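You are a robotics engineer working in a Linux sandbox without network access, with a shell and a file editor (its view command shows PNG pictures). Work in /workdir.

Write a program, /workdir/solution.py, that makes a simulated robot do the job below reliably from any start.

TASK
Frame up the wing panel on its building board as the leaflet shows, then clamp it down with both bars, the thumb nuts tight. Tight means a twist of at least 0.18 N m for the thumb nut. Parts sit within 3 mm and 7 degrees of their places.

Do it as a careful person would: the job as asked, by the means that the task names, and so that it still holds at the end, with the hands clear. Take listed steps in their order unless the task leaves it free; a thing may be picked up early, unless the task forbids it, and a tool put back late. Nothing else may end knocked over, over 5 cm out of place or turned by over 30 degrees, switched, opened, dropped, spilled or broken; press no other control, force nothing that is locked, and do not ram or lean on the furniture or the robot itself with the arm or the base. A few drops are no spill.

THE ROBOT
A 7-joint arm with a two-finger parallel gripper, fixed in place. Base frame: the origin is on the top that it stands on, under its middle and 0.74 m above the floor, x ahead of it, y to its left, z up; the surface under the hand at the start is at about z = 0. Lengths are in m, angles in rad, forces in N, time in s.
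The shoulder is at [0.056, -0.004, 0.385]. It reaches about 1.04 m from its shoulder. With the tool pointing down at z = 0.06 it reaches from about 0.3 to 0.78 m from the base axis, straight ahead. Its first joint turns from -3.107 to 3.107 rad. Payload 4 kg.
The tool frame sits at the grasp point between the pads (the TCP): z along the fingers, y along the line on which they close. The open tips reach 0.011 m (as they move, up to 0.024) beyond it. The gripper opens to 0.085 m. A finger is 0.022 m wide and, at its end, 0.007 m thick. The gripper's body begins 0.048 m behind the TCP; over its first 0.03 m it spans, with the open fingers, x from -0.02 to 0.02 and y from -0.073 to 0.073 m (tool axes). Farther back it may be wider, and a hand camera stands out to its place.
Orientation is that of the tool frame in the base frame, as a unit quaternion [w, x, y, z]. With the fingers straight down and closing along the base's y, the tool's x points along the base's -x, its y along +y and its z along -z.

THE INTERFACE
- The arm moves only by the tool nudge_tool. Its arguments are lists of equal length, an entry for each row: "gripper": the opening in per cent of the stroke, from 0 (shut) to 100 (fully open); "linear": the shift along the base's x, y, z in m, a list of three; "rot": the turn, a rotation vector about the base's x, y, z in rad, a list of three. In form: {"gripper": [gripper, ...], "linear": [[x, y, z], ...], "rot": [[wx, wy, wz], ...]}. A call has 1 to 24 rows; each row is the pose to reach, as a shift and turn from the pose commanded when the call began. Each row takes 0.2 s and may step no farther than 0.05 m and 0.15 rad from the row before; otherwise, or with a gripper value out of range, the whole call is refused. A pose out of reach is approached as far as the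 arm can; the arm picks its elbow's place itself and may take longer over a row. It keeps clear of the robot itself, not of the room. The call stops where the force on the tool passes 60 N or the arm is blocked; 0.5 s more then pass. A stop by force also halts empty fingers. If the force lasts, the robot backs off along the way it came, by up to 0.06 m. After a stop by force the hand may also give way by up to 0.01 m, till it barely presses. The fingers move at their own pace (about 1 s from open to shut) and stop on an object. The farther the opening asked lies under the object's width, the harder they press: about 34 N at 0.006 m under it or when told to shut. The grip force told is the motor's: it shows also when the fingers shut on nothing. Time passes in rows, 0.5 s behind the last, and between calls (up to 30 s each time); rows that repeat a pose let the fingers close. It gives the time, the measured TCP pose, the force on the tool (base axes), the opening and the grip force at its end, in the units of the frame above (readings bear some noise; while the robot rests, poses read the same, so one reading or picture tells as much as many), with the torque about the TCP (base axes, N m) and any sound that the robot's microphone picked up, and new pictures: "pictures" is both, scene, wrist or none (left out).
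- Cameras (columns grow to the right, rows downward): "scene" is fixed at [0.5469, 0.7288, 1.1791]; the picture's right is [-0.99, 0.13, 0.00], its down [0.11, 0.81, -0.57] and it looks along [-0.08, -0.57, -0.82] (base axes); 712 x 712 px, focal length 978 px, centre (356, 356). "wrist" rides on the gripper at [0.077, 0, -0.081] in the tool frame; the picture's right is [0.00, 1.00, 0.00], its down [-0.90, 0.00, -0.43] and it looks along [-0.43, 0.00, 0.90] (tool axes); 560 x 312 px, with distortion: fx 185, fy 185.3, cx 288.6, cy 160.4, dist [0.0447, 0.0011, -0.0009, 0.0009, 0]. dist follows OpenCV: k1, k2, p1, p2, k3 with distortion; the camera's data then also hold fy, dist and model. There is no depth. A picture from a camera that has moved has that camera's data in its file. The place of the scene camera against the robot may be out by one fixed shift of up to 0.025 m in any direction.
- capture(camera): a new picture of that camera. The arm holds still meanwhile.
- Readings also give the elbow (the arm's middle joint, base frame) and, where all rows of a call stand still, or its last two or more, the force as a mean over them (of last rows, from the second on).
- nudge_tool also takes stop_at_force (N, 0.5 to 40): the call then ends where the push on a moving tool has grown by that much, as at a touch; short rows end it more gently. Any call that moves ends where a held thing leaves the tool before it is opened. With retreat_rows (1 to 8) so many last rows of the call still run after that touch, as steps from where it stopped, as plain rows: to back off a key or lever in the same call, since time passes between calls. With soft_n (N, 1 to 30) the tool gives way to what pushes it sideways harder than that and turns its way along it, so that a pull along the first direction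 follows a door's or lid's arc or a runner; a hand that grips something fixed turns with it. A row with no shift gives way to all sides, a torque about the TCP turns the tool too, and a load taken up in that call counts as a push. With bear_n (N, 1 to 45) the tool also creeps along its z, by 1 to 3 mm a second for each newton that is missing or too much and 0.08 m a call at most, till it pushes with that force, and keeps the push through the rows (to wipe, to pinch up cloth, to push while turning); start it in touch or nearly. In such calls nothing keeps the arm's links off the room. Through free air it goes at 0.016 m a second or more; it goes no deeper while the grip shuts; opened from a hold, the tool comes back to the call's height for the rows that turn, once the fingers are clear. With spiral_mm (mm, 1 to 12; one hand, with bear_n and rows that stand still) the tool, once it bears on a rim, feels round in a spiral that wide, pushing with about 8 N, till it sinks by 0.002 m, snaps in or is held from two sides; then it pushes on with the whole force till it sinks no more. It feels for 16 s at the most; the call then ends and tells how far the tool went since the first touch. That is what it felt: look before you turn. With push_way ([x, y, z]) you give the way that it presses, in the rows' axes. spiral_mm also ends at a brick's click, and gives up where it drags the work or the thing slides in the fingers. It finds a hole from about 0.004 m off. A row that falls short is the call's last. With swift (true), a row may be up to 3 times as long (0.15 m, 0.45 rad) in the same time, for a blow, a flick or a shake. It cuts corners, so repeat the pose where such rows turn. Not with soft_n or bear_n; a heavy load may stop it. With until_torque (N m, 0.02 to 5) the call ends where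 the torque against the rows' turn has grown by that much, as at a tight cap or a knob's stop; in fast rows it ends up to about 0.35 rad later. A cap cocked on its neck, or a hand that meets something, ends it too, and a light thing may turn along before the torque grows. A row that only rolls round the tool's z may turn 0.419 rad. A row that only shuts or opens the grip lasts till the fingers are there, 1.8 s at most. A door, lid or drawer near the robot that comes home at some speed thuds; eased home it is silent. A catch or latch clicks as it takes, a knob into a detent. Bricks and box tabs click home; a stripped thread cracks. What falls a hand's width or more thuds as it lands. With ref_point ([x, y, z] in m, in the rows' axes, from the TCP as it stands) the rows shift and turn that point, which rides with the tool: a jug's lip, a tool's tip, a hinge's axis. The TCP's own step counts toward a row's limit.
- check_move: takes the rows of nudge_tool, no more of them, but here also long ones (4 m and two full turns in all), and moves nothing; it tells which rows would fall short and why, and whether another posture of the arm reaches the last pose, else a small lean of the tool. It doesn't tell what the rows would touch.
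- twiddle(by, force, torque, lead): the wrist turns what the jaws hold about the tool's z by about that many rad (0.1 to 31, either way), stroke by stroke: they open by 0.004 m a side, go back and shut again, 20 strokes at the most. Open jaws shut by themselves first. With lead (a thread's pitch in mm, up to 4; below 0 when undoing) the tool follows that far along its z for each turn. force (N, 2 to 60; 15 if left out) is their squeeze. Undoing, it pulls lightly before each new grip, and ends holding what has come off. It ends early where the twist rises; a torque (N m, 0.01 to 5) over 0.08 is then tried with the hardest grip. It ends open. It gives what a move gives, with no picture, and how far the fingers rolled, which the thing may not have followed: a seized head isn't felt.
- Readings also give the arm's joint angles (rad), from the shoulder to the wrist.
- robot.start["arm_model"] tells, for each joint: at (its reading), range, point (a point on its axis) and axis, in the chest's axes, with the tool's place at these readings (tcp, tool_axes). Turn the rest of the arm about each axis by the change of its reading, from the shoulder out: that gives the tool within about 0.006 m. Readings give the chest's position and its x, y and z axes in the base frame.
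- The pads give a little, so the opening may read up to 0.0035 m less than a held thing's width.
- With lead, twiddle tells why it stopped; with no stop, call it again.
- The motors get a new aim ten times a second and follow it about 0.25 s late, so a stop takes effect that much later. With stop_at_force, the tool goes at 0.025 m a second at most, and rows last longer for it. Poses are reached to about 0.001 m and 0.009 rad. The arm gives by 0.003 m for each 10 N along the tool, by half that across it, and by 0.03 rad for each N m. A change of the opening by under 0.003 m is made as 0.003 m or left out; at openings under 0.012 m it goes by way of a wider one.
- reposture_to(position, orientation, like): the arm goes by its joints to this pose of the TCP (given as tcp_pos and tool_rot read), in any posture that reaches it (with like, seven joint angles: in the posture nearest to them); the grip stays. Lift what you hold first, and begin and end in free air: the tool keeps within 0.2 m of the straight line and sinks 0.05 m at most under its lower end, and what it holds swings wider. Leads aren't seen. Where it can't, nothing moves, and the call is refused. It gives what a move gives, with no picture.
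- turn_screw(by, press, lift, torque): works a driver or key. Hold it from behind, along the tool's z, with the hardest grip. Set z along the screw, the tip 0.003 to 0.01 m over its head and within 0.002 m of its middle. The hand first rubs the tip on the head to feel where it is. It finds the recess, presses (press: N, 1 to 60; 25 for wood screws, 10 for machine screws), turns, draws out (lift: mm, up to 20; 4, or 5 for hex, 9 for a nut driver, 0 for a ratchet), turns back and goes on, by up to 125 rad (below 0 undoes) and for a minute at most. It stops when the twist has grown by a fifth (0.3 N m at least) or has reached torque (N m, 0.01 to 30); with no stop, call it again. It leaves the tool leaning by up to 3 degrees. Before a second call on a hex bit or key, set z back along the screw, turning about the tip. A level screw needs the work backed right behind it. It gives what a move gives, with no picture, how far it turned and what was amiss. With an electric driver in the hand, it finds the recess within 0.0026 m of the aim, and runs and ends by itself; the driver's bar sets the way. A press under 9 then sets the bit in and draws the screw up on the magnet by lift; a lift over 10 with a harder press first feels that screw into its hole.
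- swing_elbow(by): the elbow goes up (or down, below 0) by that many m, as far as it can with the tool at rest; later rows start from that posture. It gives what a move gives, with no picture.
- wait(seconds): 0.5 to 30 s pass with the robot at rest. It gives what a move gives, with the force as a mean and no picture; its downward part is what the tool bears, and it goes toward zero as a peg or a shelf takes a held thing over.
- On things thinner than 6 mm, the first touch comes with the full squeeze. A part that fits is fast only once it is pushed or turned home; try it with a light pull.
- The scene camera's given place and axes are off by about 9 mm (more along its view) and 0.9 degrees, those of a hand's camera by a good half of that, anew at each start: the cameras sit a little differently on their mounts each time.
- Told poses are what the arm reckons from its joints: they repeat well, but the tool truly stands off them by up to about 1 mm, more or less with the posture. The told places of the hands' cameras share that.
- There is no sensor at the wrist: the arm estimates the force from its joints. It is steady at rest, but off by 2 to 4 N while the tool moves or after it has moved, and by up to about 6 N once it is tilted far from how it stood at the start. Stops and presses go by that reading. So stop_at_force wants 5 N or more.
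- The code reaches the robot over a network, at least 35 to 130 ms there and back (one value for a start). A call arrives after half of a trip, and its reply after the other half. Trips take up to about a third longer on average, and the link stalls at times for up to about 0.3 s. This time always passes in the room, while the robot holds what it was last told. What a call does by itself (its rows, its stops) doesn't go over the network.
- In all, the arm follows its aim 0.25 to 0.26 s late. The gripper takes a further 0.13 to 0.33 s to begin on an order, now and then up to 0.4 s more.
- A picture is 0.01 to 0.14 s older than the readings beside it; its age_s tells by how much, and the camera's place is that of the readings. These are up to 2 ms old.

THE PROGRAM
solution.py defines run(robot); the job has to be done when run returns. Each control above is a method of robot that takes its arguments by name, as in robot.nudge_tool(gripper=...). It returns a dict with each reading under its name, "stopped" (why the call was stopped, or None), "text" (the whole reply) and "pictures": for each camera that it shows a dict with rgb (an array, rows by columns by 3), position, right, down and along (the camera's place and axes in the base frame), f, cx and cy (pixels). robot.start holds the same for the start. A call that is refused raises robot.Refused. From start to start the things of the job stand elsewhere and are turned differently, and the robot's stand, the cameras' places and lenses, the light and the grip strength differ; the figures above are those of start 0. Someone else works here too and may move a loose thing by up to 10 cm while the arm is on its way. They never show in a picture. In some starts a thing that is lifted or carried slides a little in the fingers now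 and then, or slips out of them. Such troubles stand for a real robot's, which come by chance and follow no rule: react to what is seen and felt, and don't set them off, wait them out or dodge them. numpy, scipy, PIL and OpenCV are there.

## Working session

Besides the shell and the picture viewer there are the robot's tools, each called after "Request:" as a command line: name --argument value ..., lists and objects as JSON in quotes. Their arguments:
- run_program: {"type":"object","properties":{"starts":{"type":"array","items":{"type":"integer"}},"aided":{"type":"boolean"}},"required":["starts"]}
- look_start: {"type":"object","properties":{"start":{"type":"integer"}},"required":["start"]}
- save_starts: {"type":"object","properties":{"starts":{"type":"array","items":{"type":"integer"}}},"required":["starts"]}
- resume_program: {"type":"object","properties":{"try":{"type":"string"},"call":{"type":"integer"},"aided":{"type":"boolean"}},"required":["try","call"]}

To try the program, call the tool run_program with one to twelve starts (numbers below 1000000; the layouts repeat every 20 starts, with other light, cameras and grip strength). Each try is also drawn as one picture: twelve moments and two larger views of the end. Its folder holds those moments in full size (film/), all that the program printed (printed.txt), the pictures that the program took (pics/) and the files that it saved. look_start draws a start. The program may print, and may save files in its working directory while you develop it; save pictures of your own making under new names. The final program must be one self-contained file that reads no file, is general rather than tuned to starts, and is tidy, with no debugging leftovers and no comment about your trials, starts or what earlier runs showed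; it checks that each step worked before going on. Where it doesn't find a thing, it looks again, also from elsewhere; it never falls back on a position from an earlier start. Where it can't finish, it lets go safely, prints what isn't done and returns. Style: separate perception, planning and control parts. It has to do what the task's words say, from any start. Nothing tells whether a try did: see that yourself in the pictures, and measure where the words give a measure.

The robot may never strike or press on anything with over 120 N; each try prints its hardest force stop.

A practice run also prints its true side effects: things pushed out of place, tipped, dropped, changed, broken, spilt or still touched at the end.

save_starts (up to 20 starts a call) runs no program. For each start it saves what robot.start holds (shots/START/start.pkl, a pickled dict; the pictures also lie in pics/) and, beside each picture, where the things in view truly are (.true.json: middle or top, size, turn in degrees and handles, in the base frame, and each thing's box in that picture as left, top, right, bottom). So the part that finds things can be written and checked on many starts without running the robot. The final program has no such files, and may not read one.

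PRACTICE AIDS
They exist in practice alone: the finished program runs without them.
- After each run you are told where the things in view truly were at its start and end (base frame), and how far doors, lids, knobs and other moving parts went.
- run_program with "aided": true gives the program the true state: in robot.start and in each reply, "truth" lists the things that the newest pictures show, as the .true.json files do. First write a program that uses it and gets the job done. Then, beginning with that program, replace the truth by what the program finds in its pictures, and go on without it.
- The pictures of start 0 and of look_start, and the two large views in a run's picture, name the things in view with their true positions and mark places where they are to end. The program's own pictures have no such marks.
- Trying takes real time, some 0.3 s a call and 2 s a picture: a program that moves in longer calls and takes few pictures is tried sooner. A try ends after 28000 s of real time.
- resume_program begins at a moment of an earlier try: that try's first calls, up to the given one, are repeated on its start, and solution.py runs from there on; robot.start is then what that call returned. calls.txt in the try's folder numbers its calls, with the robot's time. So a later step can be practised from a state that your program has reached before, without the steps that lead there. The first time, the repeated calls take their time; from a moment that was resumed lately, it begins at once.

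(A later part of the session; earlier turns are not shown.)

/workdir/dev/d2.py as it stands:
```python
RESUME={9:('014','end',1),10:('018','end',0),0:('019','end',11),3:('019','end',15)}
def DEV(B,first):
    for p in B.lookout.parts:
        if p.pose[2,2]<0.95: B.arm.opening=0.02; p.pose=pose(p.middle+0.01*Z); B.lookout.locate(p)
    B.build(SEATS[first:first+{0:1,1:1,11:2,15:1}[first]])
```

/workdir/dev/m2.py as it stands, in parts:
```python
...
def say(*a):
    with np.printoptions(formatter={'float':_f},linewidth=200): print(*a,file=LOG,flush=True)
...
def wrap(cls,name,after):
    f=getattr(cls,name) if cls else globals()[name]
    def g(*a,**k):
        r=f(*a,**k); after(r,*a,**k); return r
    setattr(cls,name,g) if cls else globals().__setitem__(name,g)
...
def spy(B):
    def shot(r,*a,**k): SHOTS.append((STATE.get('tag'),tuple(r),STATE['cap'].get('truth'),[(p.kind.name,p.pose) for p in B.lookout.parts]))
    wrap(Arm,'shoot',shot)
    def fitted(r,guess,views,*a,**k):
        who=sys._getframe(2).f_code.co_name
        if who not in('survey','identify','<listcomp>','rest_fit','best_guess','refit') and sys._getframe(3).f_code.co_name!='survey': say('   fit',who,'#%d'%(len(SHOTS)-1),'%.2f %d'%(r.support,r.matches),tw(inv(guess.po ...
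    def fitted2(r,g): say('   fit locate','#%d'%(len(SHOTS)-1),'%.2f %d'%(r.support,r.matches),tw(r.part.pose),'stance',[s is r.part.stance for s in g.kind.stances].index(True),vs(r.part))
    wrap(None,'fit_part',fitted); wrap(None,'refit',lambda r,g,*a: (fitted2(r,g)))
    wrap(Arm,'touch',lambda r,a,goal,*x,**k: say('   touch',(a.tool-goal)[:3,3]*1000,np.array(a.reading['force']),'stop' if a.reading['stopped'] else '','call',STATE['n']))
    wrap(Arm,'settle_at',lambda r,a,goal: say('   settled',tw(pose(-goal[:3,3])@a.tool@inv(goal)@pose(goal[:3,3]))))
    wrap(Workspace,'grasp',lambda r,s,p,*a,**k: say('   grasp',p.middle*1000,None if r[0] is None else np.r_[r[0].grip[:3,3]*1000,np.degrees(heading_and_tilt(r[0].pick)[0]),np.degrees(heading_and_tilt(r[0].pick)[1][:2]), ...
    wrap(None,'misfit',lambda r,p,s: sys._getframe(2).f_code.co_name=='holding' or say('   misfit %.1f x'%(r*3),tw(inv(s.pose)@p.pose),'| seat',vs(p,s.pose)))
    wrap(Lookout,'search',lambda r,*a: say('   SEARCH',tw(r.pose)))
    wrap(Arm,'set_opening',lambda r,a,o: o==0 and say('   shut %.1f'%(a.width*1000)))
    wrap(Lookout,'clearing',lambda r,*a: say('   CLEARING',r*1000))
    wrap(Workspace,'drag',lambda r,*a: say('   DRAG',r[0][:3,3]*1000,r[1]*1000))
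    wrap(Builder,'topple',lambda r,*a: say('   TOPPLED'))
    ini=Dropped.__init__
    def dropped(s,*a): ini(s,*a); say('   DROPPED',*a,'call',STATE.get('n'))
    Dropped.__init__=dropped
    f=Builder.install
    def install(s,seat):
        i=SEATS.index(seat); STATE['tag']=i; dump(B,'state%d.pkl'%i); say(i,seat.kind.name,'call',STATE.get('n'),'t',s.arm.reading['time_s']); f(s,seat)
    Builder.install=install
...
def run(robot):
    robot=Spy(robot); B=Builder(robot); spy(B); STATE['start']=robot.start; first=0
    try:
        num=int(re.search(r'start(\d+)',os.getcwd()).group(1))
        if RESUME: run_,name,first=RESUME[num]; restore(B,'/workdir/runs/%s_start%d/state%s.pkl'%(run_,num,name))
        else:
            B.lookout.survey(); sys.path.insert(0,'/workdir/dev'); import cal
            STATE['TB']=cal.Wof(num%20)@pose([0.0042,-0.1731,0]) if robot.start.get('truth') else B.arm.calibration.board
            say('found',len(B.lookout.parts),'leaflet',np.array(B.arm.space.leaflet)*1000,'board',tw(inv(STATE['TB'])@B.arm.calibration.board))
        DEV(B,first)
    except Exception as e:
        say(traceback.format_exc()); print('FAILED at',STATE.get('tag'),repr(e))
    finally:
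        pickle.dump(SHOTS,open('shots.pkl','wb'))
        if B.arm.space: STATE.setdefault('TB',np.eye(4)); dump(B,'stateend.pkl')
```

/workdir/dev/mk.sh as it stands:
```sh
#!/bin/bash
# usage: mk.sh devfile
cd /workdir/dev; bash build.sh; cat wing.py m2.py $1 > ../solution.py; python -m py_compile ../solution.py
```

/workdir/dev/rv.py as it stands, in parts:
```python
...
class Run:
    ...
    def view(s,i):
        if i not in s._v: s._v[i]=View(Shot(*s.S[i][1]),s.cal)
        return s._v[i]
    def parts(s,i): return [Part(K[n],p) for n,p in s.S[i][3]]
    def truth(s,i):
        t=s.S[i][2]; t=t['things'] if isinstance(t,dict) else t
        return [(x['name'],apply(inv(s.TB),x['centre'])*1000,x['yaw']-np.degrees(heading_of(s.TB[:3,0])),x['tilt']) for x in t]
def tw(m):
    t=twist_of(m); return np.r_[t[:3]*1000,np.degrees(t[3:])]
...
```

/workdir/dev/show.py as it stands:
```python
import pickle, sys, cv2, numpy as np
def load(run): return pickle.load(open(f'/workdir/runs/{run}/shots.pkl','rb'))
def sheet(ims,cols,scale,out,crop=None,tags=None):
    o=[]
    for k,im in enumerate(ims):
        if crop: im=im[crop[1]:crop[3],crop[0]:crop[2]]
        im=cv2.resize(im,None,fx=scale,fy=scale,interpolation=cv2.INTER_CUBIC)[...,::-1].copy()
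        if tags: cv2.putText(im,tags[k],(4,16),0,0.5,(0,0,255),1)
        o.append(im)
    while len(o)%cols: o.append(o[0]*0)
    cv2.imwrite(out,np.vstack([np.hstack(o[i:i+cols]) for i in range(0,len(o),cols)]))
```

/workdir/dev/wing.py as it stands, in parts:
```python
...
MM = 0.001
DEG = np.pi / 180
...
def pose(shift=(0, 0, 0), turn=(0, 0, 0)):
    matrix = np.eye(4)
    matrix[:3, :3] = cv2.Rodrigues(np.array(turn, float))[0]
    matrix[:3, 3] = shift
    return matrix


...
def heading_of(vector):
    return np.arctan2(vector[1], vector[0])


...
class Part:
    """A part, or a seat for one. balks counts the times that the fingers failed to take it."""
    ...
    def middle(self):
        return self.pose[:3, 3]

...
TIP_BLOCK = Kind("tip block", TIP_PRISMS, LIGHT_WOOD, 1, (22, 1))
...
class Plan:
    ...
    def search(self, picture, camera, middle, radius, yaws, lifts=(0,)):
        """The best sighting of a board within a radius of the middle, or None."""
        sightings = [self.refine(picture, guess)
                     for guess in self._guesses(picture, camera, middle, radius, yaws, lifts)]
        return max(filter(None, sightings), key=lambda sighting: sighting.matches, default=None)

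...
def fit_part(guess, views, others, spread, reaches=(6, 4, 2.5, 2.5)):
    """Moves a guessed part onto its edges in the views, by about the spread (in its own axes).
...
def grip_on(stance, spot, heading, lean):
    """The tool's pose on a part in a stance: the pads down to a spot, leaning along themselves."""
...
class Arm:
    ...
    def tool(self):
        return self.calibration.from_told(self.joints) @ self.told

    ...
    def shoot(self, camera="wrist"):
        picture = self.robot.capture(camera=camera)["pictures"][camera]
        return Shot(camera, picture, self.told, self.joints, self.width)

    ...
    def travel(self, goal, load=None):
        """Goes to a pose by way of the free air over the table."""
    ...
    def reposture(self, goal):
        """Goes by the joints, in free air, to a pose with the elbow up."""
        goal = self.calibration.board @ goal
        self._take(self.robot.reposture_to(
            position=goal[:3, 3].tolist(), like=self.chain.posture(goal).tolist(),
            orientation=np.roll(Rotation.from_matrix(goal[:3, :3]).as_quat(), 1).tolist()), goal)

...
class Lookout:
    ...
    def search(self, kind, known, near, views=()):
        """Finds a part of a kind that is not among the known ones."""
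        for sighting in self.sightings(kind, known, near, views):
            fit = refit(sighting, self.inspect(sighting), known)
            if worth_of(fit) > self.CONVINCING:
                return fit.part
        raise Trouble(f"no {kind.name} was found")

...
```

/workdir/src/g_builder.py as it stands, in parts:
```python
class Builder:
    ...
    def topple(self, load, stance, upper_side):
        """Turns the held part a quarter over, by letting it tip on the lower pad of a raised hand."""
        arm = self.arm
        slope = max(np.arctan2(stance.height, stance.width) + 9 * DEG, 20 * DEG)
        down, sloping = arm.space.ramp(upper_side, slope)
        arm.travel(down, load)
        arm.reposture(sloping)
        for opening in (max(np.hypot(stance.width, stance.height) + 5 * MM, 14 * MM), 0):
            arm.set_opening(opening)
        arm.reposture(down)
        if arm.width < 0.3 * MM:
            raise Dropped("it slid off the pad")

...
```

Request:
resume_program --try "014_start9" --call 112 --aided true

```text
start 9: the program ran to its end; ended at 213 s after 19 calls; force stops 0; side effects: wing rear is still touched; picture: runs/020_start9/film.png
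truly, at the start (base frame, m): leading edge strip middle [0.34, -0.362, 0.017], turned 180.0 degrees; main spar middle [0.324, -0.385, 0.02], turned 180.0 degrees; rear spar middle [0.324, -0.407, 0.018], turned 180.0 degrees; top stringer middle [0.34, -0.429, 0.016], turned 180.0 degrees; trailing edge strip middle [0.34, -0.459, 0.016], turned 180.0 degrees; root rib middle [0.645, -0.243, 0.018], turned 180.0 degrees; root rib middle [0.591, -0.242, 0.018], turned 180.0 degrees; wing rib middle [0.672, -0.243, 0.018], turned 180.0 degrees; wing rib middle [0.618, -0.243, 0.018], turned 180.0 degrees; wing rib middle [0.564, -0.242, 0.018], turned 180.0 degrees; wing rib middle [0.076, -0.242, 0.018], turned 180.0 degrees; wing rib middle [0.049, -0.242, 0.018], turned 180.0 degrees; wing rib middle [0.022, -0.242, 0.018], turned 180.0 degrees; wing rib middle [-0.005, -0.242, 0.018], turned 180.0 degrees; wing rib middle [-0.032, -0.242, 0.018], turned 180.0 degrees; wing tip block middle [0.056, -0.382, 0.017], turned 177.0 degrees
truly, at the end (base frame, m): leading edge strip middle [0.34, -0.362, 0.017], turned 180.0 degrees; main spar middle [0.324, -0.191, 0.026], turned 180.0 degrees; rear spar middle [0.543, -0.132, 0.228], turned 74.0 degrees; top stringer middle [0.34, -0.429, 0.016], turned 180.0 degrees; trailing edge strip middle [0.34, -0.459, 0.016], turned 180.0 degrees; root rib middle [0.645, -0.243, 0.018], turned 180.0 degrees; root rib middle [0.591, -0.242, 0.018], turned 180.0 degrees; wing rib middle [0.672, -0.243, 0.018], turned 180.0 degrees; wing rib middle [0.618, -0.243, 0.018], turned 180.0 degrees; wing rib middle [0.564, -0.242, 0.018], turned 180.0 degrees; wing tip block middle [0.056, -0.382, 0.017], turned 177.0 degrees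; clamp bar middle [0.635, -0.357, 0.016], turned -90.0 degrees; clamp bar middle [0.632, -0.396, 0.016], turned -87.0 degrees; thumb nut middle [-0.105, -0.52, 0.007], turned -101.0 degrees; thumb nut middle [0.036, -0.546, 0.007], turned 55.0 degrees; new drive gear middle [0.8, -0.222, 0.022], turned 180.0 degrees
FAILED at 1 Refused('it found no way there; nothing moved')
```

```bash
cd /workdir; cat runs/020_start9/log.txt | cut -c1-220; tail -5 runs/020_start9/calls.txt
```

```text
   fit locate #32 0.97 188 [-4.2 186.6 18.2 90.0 -1.3 -1.3] stance 3 true-est [-0.1 0.9 -0.2] yaw -0.3 tilt 90.0
1 rear spar call 10 t 192.9
   CLEARING [-190.0 -170.0 0.0]
   grasp [-4.2 186.6 18.2] [-5.8 21.7 -0.0 178.3 -0.0 -0.0 22.0]
   fit pick #33 0.95 73 [0.0 0.0 -0.5 -0.0 -0.0 -0.0] true-est [-0.2 0.4 -0.2] yaw -0.3 tilt 90.0
   settled [0.1 -0.1 -0.2 -0.1 -0.1 0.1]
   touch [0.0 0.1 -0.5] [0.1 0.2 0.5]  call 15
   shut 10.8
Traceback (most recent call last):
  File "solution.py", line 1491, in install
    put_in(part, seat, probes)
    ~~~~~~^^^^^^^^^^^^^^^^^^^^
  File "solution.py", line 1589, in slot_in
    with self.holding(part, [seat.pose @ twin for twin in part.kind.symmetries]) as tool:
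         ~~~~~~~~~~~~^^^^^^^^^^^^^^^^^^^^^^^^^^^^^^^^^^^^^^^^^^^^^^^^^^^^^^^^^^^
  File "solution.py", line 1553, in holding
    grip, goal = self.pick(part, kind.upright, goals)
                 ~~~~~~~~~^^^^^^^^^^^^^^^^^^^^^^^^^^^
  File "solution.py", line 1511, in pick
    grasp, goal = arm.space.grasp(part, stance, lookout.others(part), goals)
                  ~~~~~~~~~~~~~~~^^^^^^^^^^^^^^^^^^^^^^^^^^^^^^^^^^^^^^^^^^^
  File "solution.py", line 1699, in g
    r=f(*a,**k); after(r,*a,**k); return r
  File "solution.py", line 1108, in grasp
    raise NoGrasp(f"the {part.kind.name} cannot be taken from where it lies")
<run_path>.NoGrasp: the rear spar cannot be taken from where it lies

During handling of the above exception, another exception occurred:

Traceback (most recent call last):
  File "solution.py", line 1757, in run
    DEV(B,first)
    ~~~^^^^^^^^^
  File "solution.py", line 1767, in DEV
    B.build(SEATS[first:first+{0:1,1:1,11:2,15:1}[first]])
    ~~~~~~~^^^^^^^^^^^^^^^^^^^^^^^^^^^^^^^^^^^^^^^^^^^^^^^
  File "solution.py", line 1472, in build
    self.install(seat)
    ~~~~~~~~~~~~^^^^^^
  File "solution.py", line 1733, in install
    i=SEATS.index(seat); STATE['tag']=i; dump(B,'state%d.pkl'%i); say(i,seat.kind.name,'call',STATE.get('n'),'t',s.arm.reading['time_s']); f(s,seat)
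                                                                                                                                           ~^^^^^^^^
  File "solution.py", line 1493, in install
    self.rearrange(part)
    ~~~~~~~~~~~~~~^^^^^^
  File "solution.py", line 1639, in rearrange
    self.topple(Part(kind, inv(grip)), stance, side)
    ~~~~~~~~~~~^^^^^^^^^^^^^^^^^^^^^^^^^^^^^^^^^^^^^
  File "solution.py", line 1699, in g
    r=f(*a,**k); after(r,*a,**k); return r
  File "solution.py", line 1657, in topple
    arm.reposture(sloping)
    ~~~~~~~~~~~~~^^^^^^^^^
  File "solution.py", line 1253, in reposture
    self._take(self.robot.reposture_to(
               ~~~~~~~~~~~~~~~~~~~~~~~^
  File "solution.py", line 1706, in f
    r=getattr(s.r,n)(**k); s.n+=1; STATE['n']=s.n
Refused: it found no way there; nothing moved

126 203.0 s nudge_tool
127 205.0 s nudge_tool
128 206.8 s nudge_tool
129 211.1 s nudge_tool
130 212.9 s nudge_tool
```

```bash
cd /workdir; python - <<'EOF'
p='src/g_builder.py'; s=open(p).read()
s=s.replace("arm.reposture(sloping)","arm.travel(sloping)").replace("arm.reposture(down)","arm.travel(down)")
open(p,'w').write(s)
p='dev/m2.py'; s=open(p).read()
s=s.replace("    wrap(Builder,'topple'","""    wrap(Arm,'travel',lambda r,a,g,*x: g[2,3]>0.24 and g[2,2]>0 and (say('   ramp joints',np.degrees(a.joints),'t',a.reading['time_s']),a.shoot('scene'),a.shoot()))
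    wrap(Builder,'topple'""")
s=s.replace("say(traceback.format_exc())","say(''.join(traceback.format_tb(e.__traceback__)[-4:]),repr(e))")
open(p,'w').write(s)
EOF
cd dev; bash mk.sh d2.py && echo built
```

```text
built
```

Request:
resume_program --try "014_start9" --call 112 --aided true

```text
start 9: the program ran to its end; ended at 285 s after 66 calls; force stops 0; side effects: none; picture: runs/021_start9/film.png
truly, at the start (base frame, m): leading edge strip middle [0.34, -0.362, 0.017], turned 180.0 degrees; main spar middle [0.324, -0.385, 0.02], turned 180.0 degrees; rear spar middle [0.324, -0.407, 0.018], turned 180.0 degrees; top stringer middle [0.34, -0.429, 0.016], turned 180.0 degrees; trailing edge strip middle [0.34, -0.459, 0.016], turned 180.0 degrees; root rib middle [0.645, -0.243, 0.018], turned 180.0 degrees; root rib middle [0.591, -0.242, 0.018], turned 180.0 degrees; wing rib middle [0.672, -0.243, 0.018], turned 180.0 degrees; wing rib middle [0.618, -0.243, 0.018], turned 180.0 degrees; wing rib middle [0.564, -0.242, 0.018], turned 180.0 degrees; wing rib middle [0.076, -0.242, 0.018], turned 180.0 degrees; wing rib middle [0.049, -0.242, 0.018], turned 180.0 degrees; wing rib middle [0.022, -0.242, 0.018], turned 180.0 degrees; wing rib middle [-0.005, -0.242, 0.018], turned 180.0 degrees; wing rib middle [-0.032, -0.242, 0.018], turned 180.0 degrees; wing tip block middle [0.056, -0.382, 0.017], turned 177.0 degrees
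truly, at the end (base frame, m): leading edge strip middle [0.34, -0.362, 0.017], turned 180.0 degrees; main spar middle [0.324, -0.191, 0.026], turned 180.0 degrees; rear spar middle [0.324, -0.241, 0.024], turned 180.0 degrees; top stringer middle [0.34, -0.429, 0.016], turned 180.0 degrees; trailing edge strip middle [0.34, -0.459, 0.016], turned 180.0 degrees; root rib middle [0.645, -0.243, 0.018], turned 180.0 degrees; root rib middle [0.591, -0.242, 0.018], turned 180.0 degrees; wing rib middle [0.672, -0.243, 0.018], turned 180.0 degrees; wing rib middle [0.618, -0.243, 0.018], turned 180.0 degrees; wing rib middle [0.564, -0.242, 0.018], turned 180.0 degrees; wing rib middle [0.076, -0.242, 0.018], turned 180.0 degrees; wing rib middle [0.049, -0.242, 0.018], turned 180.0 degrees; wing rib middle [0.022, -0.242, 0.018], turned 180.0 degrees; wing rib middle [-0.005, -0.242, 0.018], turned 180.0 degrees; wing rib middle [-0.032, -0.242, 0.018], turned 180.0 degrees; wing tip block middle [0.056, -0.382, 0.017], turned 177.0 degrees
```

```bash
cd /workdir; cat runs/021_start9/log.txt | cut -c1-200
```

```text
   fit locate #32 0.96 186 [-4.1 186.4 18.1 90.0 -1.3 -1.3] stance 3 true-est [-0.2 1.1 -0.1] yaw -0.4 tilt 90.0
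1 rear spar call 10 t 192.9
   CLEARING [-190.0 -170.0 0.0]
   grasp [-4.1 186.4 18.1] [-5.8 21.7 -0.0 178.4 -0.0 -0.0 22.0]
   fit pick #33 0.97 73 [0.0 0.0 -0.5 -0.0 -0.0 -0.0] true-est [-0.2 0.6 -0.1] yaw -0.3 tilt 90.0
   settled [-0.3 0.1 -0.3 0.1 0.1 -0.2]
   touch [-0.2 -0.3 0.1] [-0.1 0.3 0.9]  call 15
   shut 10.8
   ramp joints [-11.2 73.5 8.1 91.3 -5.2 -98.4 -96.7] t 218.0
   shut 2.9
   TOPPLED
   touch [-0.3 -0.4 2.0] [-0.3 -0.3 0.9] stop call 29
   shut 2.9
   fit locate #40 0.91 267 [-190.4 -169.5 5.8 -0.0 -0.0 -0.2] stance 0 true-est [-0.9 1.0 0.2] yaw 0.2 tilt 0.0
   misfit 363.9 x [-186.4 -198.5 -17.7 -0.0 -0.0 -0.2] | seat true-est [-187.3 -197.5 -17.5] yaw 0.0 tilt 0.0
   grasp [-190.4 -169.5 5.8] [0.0 -0.0 19.6 179.8 -0.0 -0.0 14.0]
   fit pick #41 1.00 84 [0.0 0.3 0.0 -0.0 -0.0 -0.0] true-est [-0.9 0.7 0.2] yaw 0.3 tilt 0.0
   settled [0.1 -0.1 -0.5 0.2 0.1 0.3]
   touch [0.1 -0.0 0.0] [0.3 0.3 -1.1]  call 47
   shut 2.9
   settled [0.4 0.0 -0.2 -0.3 0.0 -0.5]
   touch [0.0 -0.3 2.5] [-0.2 0.1 5.2]  call 55
   fit locate #46 0.91 213 [-3.9 29.3 23.8 -0.0 -0.0 -0.0] stance 0 true-est [-0.4 0.2 0.2] yaw 0.0 tilt 0.0
   misfit 0.6 x [0.1 0.3 0.3 -0.0 -0.0 -0.0] | seat true-est [-0.3 0.5 0.5] yaw 0.0 tilt 0.0
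```

```bash
cd /workdir/dev; cat > t39.py <<'EOF'
from rv import *
import re
NM={'tip block':'wing tip block'}
for n in (1,2,3,9,14,17,18):
    R=Run('019_start%d'%n); L=open('/workdir/runs/%s/log.txt'%R.name).read().split('\n')
    step=None
    for l in L:
        m=re.match(r'(\d+) \w',l)
        if m: step=int(m.group(1))
        m=re.search(r'fit held #(\d+)',l)
        if m and step==15:
            i=int(m.group(1)); P=R.parts(i); v=R.view(i); p=max(P,key=lambda q:q.middle[2]*(q.kind is TIP_BLOCK)); others=[q for q in P if q is not p]
            # nominal in-hand pose
            grip=grip_on(TIP_BLOCK.upright,TIP_BLOCK.upright.hold,np.pi/2,0)
            g=p
            if norm(p.middle-v.tool[:3,3])>0.05:
                lean=np.arctan2(v.tool[1,2],-v.tool[2,2]); 
                g=Part(TIP_BLOCK,v.tool@inv(grip_on(TIP_BLOCK.upright,TIP_BLOCK.upright.hold,np.pi/2,round(np.degrees(lean)/2.5)*2.5*DEG)))
            t=[x for x in R.truth(i) if x[0]=='wing tip block'][0]
            out=[]
            for sp in ([.1*MM,3*MM,.1*MM,.02*DEG,.02*DEG,.02*DEG],[.5*MM,3*MM,.1*MM,.02*DEG,.02*DEG,1.5*DEG],[.5*MM,3*MM,.5*MM,.5*DEG,1*DEG,1.5*DEG]):
                fs=[fit_part(Part(g.kind,g.pose@pose(s*MM*Y)),[v],others,np.array(sp),(9,5,2.5)) for s in (0,-5,5)]
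                f=max(fs,key=lambda f:f.support)
                out.append('%.2f d[%4.1f %4.1f %4.1f] y%4.1f (fit y%4.1f)'%(f.support,*(t[1]-f.part.middle*1000),t[2]-np.degrees(heading_of(f.part.pose[:3,0])),tw(inv(g.pose)@f.part.pose)[5]))
            print(n,i,' | '.join(out))
EOF
python t39.py
```

```text
1 110 0.84 d[-0.4 -1.0  0.5] y-0.8 (fit y-0.0) | 0.98 d[-0.7 -0.4  0.5] y-0.0 (fit y-0.8) | 0.98 d[-0.7 -0.4  0.5] y-0.0 (fit y-0.8)
1 115 0.81 d[ 0.2 -0.2 -0.5] y-0.9 (fit y-0.0) | 0.98 d[-0.3  0.4 -0.5] y-0.0 (fit y-0.9) | 0.98 d[-0.3  0.2 -0.5] y-0.1 (fit y-0.8)
2 125 0.93 d[ 0.8  0.4  0.4] y-0.2 (fit y-0.0) | 0.98 d[ 0.6  0.6  0.4] y 0.0 (fit y-0.3) | 1.00 d[ 0.6  0.4  0.4] y 0.0 (fit y-0.3)
3 120 0.84 d[ 0.1 -0.1 -0.7] y 0.2 (fit y 0.0) | 0.96 d[-0.4  0.4 -0.7] y 0.9 (fit y-0.6) | 0.96 d[-0.4  0.7 -0.6] y 0.9 (fit y-0.7)
3 125 0.80 d[ 0.2  0.6 -0.1] y-1.0 (fit y-0.0) | 0.91 d[-0.0  2.0 -0.1] y 0.3 (fit y-1.2) | 0.96 d[-0.0  1.1 -0.3] y 0.1 (fit y-1.1)
3 130 0.80 d[ 0.9  1.2  0.4] y 0.0 (fit y-0.0) | 0.91 d[ 0.5  2.0  0.3] y 1.0 (fit y-1.0) | 0.98 d[ 0.5  0.9 -0.2] y 0.9 (fit y-0.9)
9 110 0.46 d[ 0.5  0.4 -0.3] y-0.8 (fit y-0.0) | 0.51 d[ 0.1  1.3 -0.3] y 0.2 (fit y-1.0) | 0.50 d[ 0.2  1.6 -0.3] y 0.2 (fit y-1.0)
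14 120 0.65 d[-0.0 -5.2 -0.9] y-1.7 (fit y-0.0) | 0.84 d[ 0.1 -3.6 -0.9] y-0.4 (fit y-1.3) | 0.89 d[ 0.0 -2.3 -0.5] y-0.2 (fit y-1.5)
14 125 0.88 d[-0.1  0.2  0.3] y-0.9 (fit y-0.0) | 0.93 d[-0.3  0.7  0.2] y-0.2 (fit y-0.8) | 0.96 d[-0.3  0.6  0.2] y-0.2 (fit y-0.7)
14 130 0.84 d[ 0.3 -0.4  0.6] y-0.8 (fit y-0.0) | 0.93 d[ 0.1  0.3  0.6] y-0.1 (fit y-0.7) | 0.93 d[ 0.1 -0.1  0.6] y-0.2 (fit y-0.6)
17 110 0.98 d[ 0.2 -0.1  0.0] y-0.5 (fit y-0.0) | 0.98 d[ 0.3 -0.1  0.0] y-0.4 (fit y-0.1) | 0.98 d[ 0.2  0.0  0.1] y-0.4 (fit y-0.2)
18 110 0.85 d[ 0.2  0.1  0.5] y-0.4 (fit y 0.0) | 0.98 d[-0.3  0.6  0.5] y 0.0 (fit y-0.4) | 1.00 d[-0.2  0.1  0.3] y-0.0 (fit y-0.4)
18 115 0.82 d[ 0.1  0.5  0.4] y-0.9 (fit y-0.0) | 0.96 d[-0.3  1.2  0.4] y-0.2 (fit y-0.7) | 0.97 d[-0.2  0.1  0.0] y-0.4 (fit y-0.6)
```

```bash
cd /workdir/dev; cat > t40.py <<'EOF'
from rv import *
ims=[]
for n,i in ((1,110),(14,120),(9,110),(18,114)):
    R=Run('019_start%d'%n); v=R.view(i); ims.append(cv2.resize(v.picture['rgb'],None,fx=1.7,fy=1.7,interpolation=cv2.INTER_CUBIC))
sheet(ims,2,1,'/workdir/v/a.png')
EOF
python t40.py
```

```text
(no output)
```

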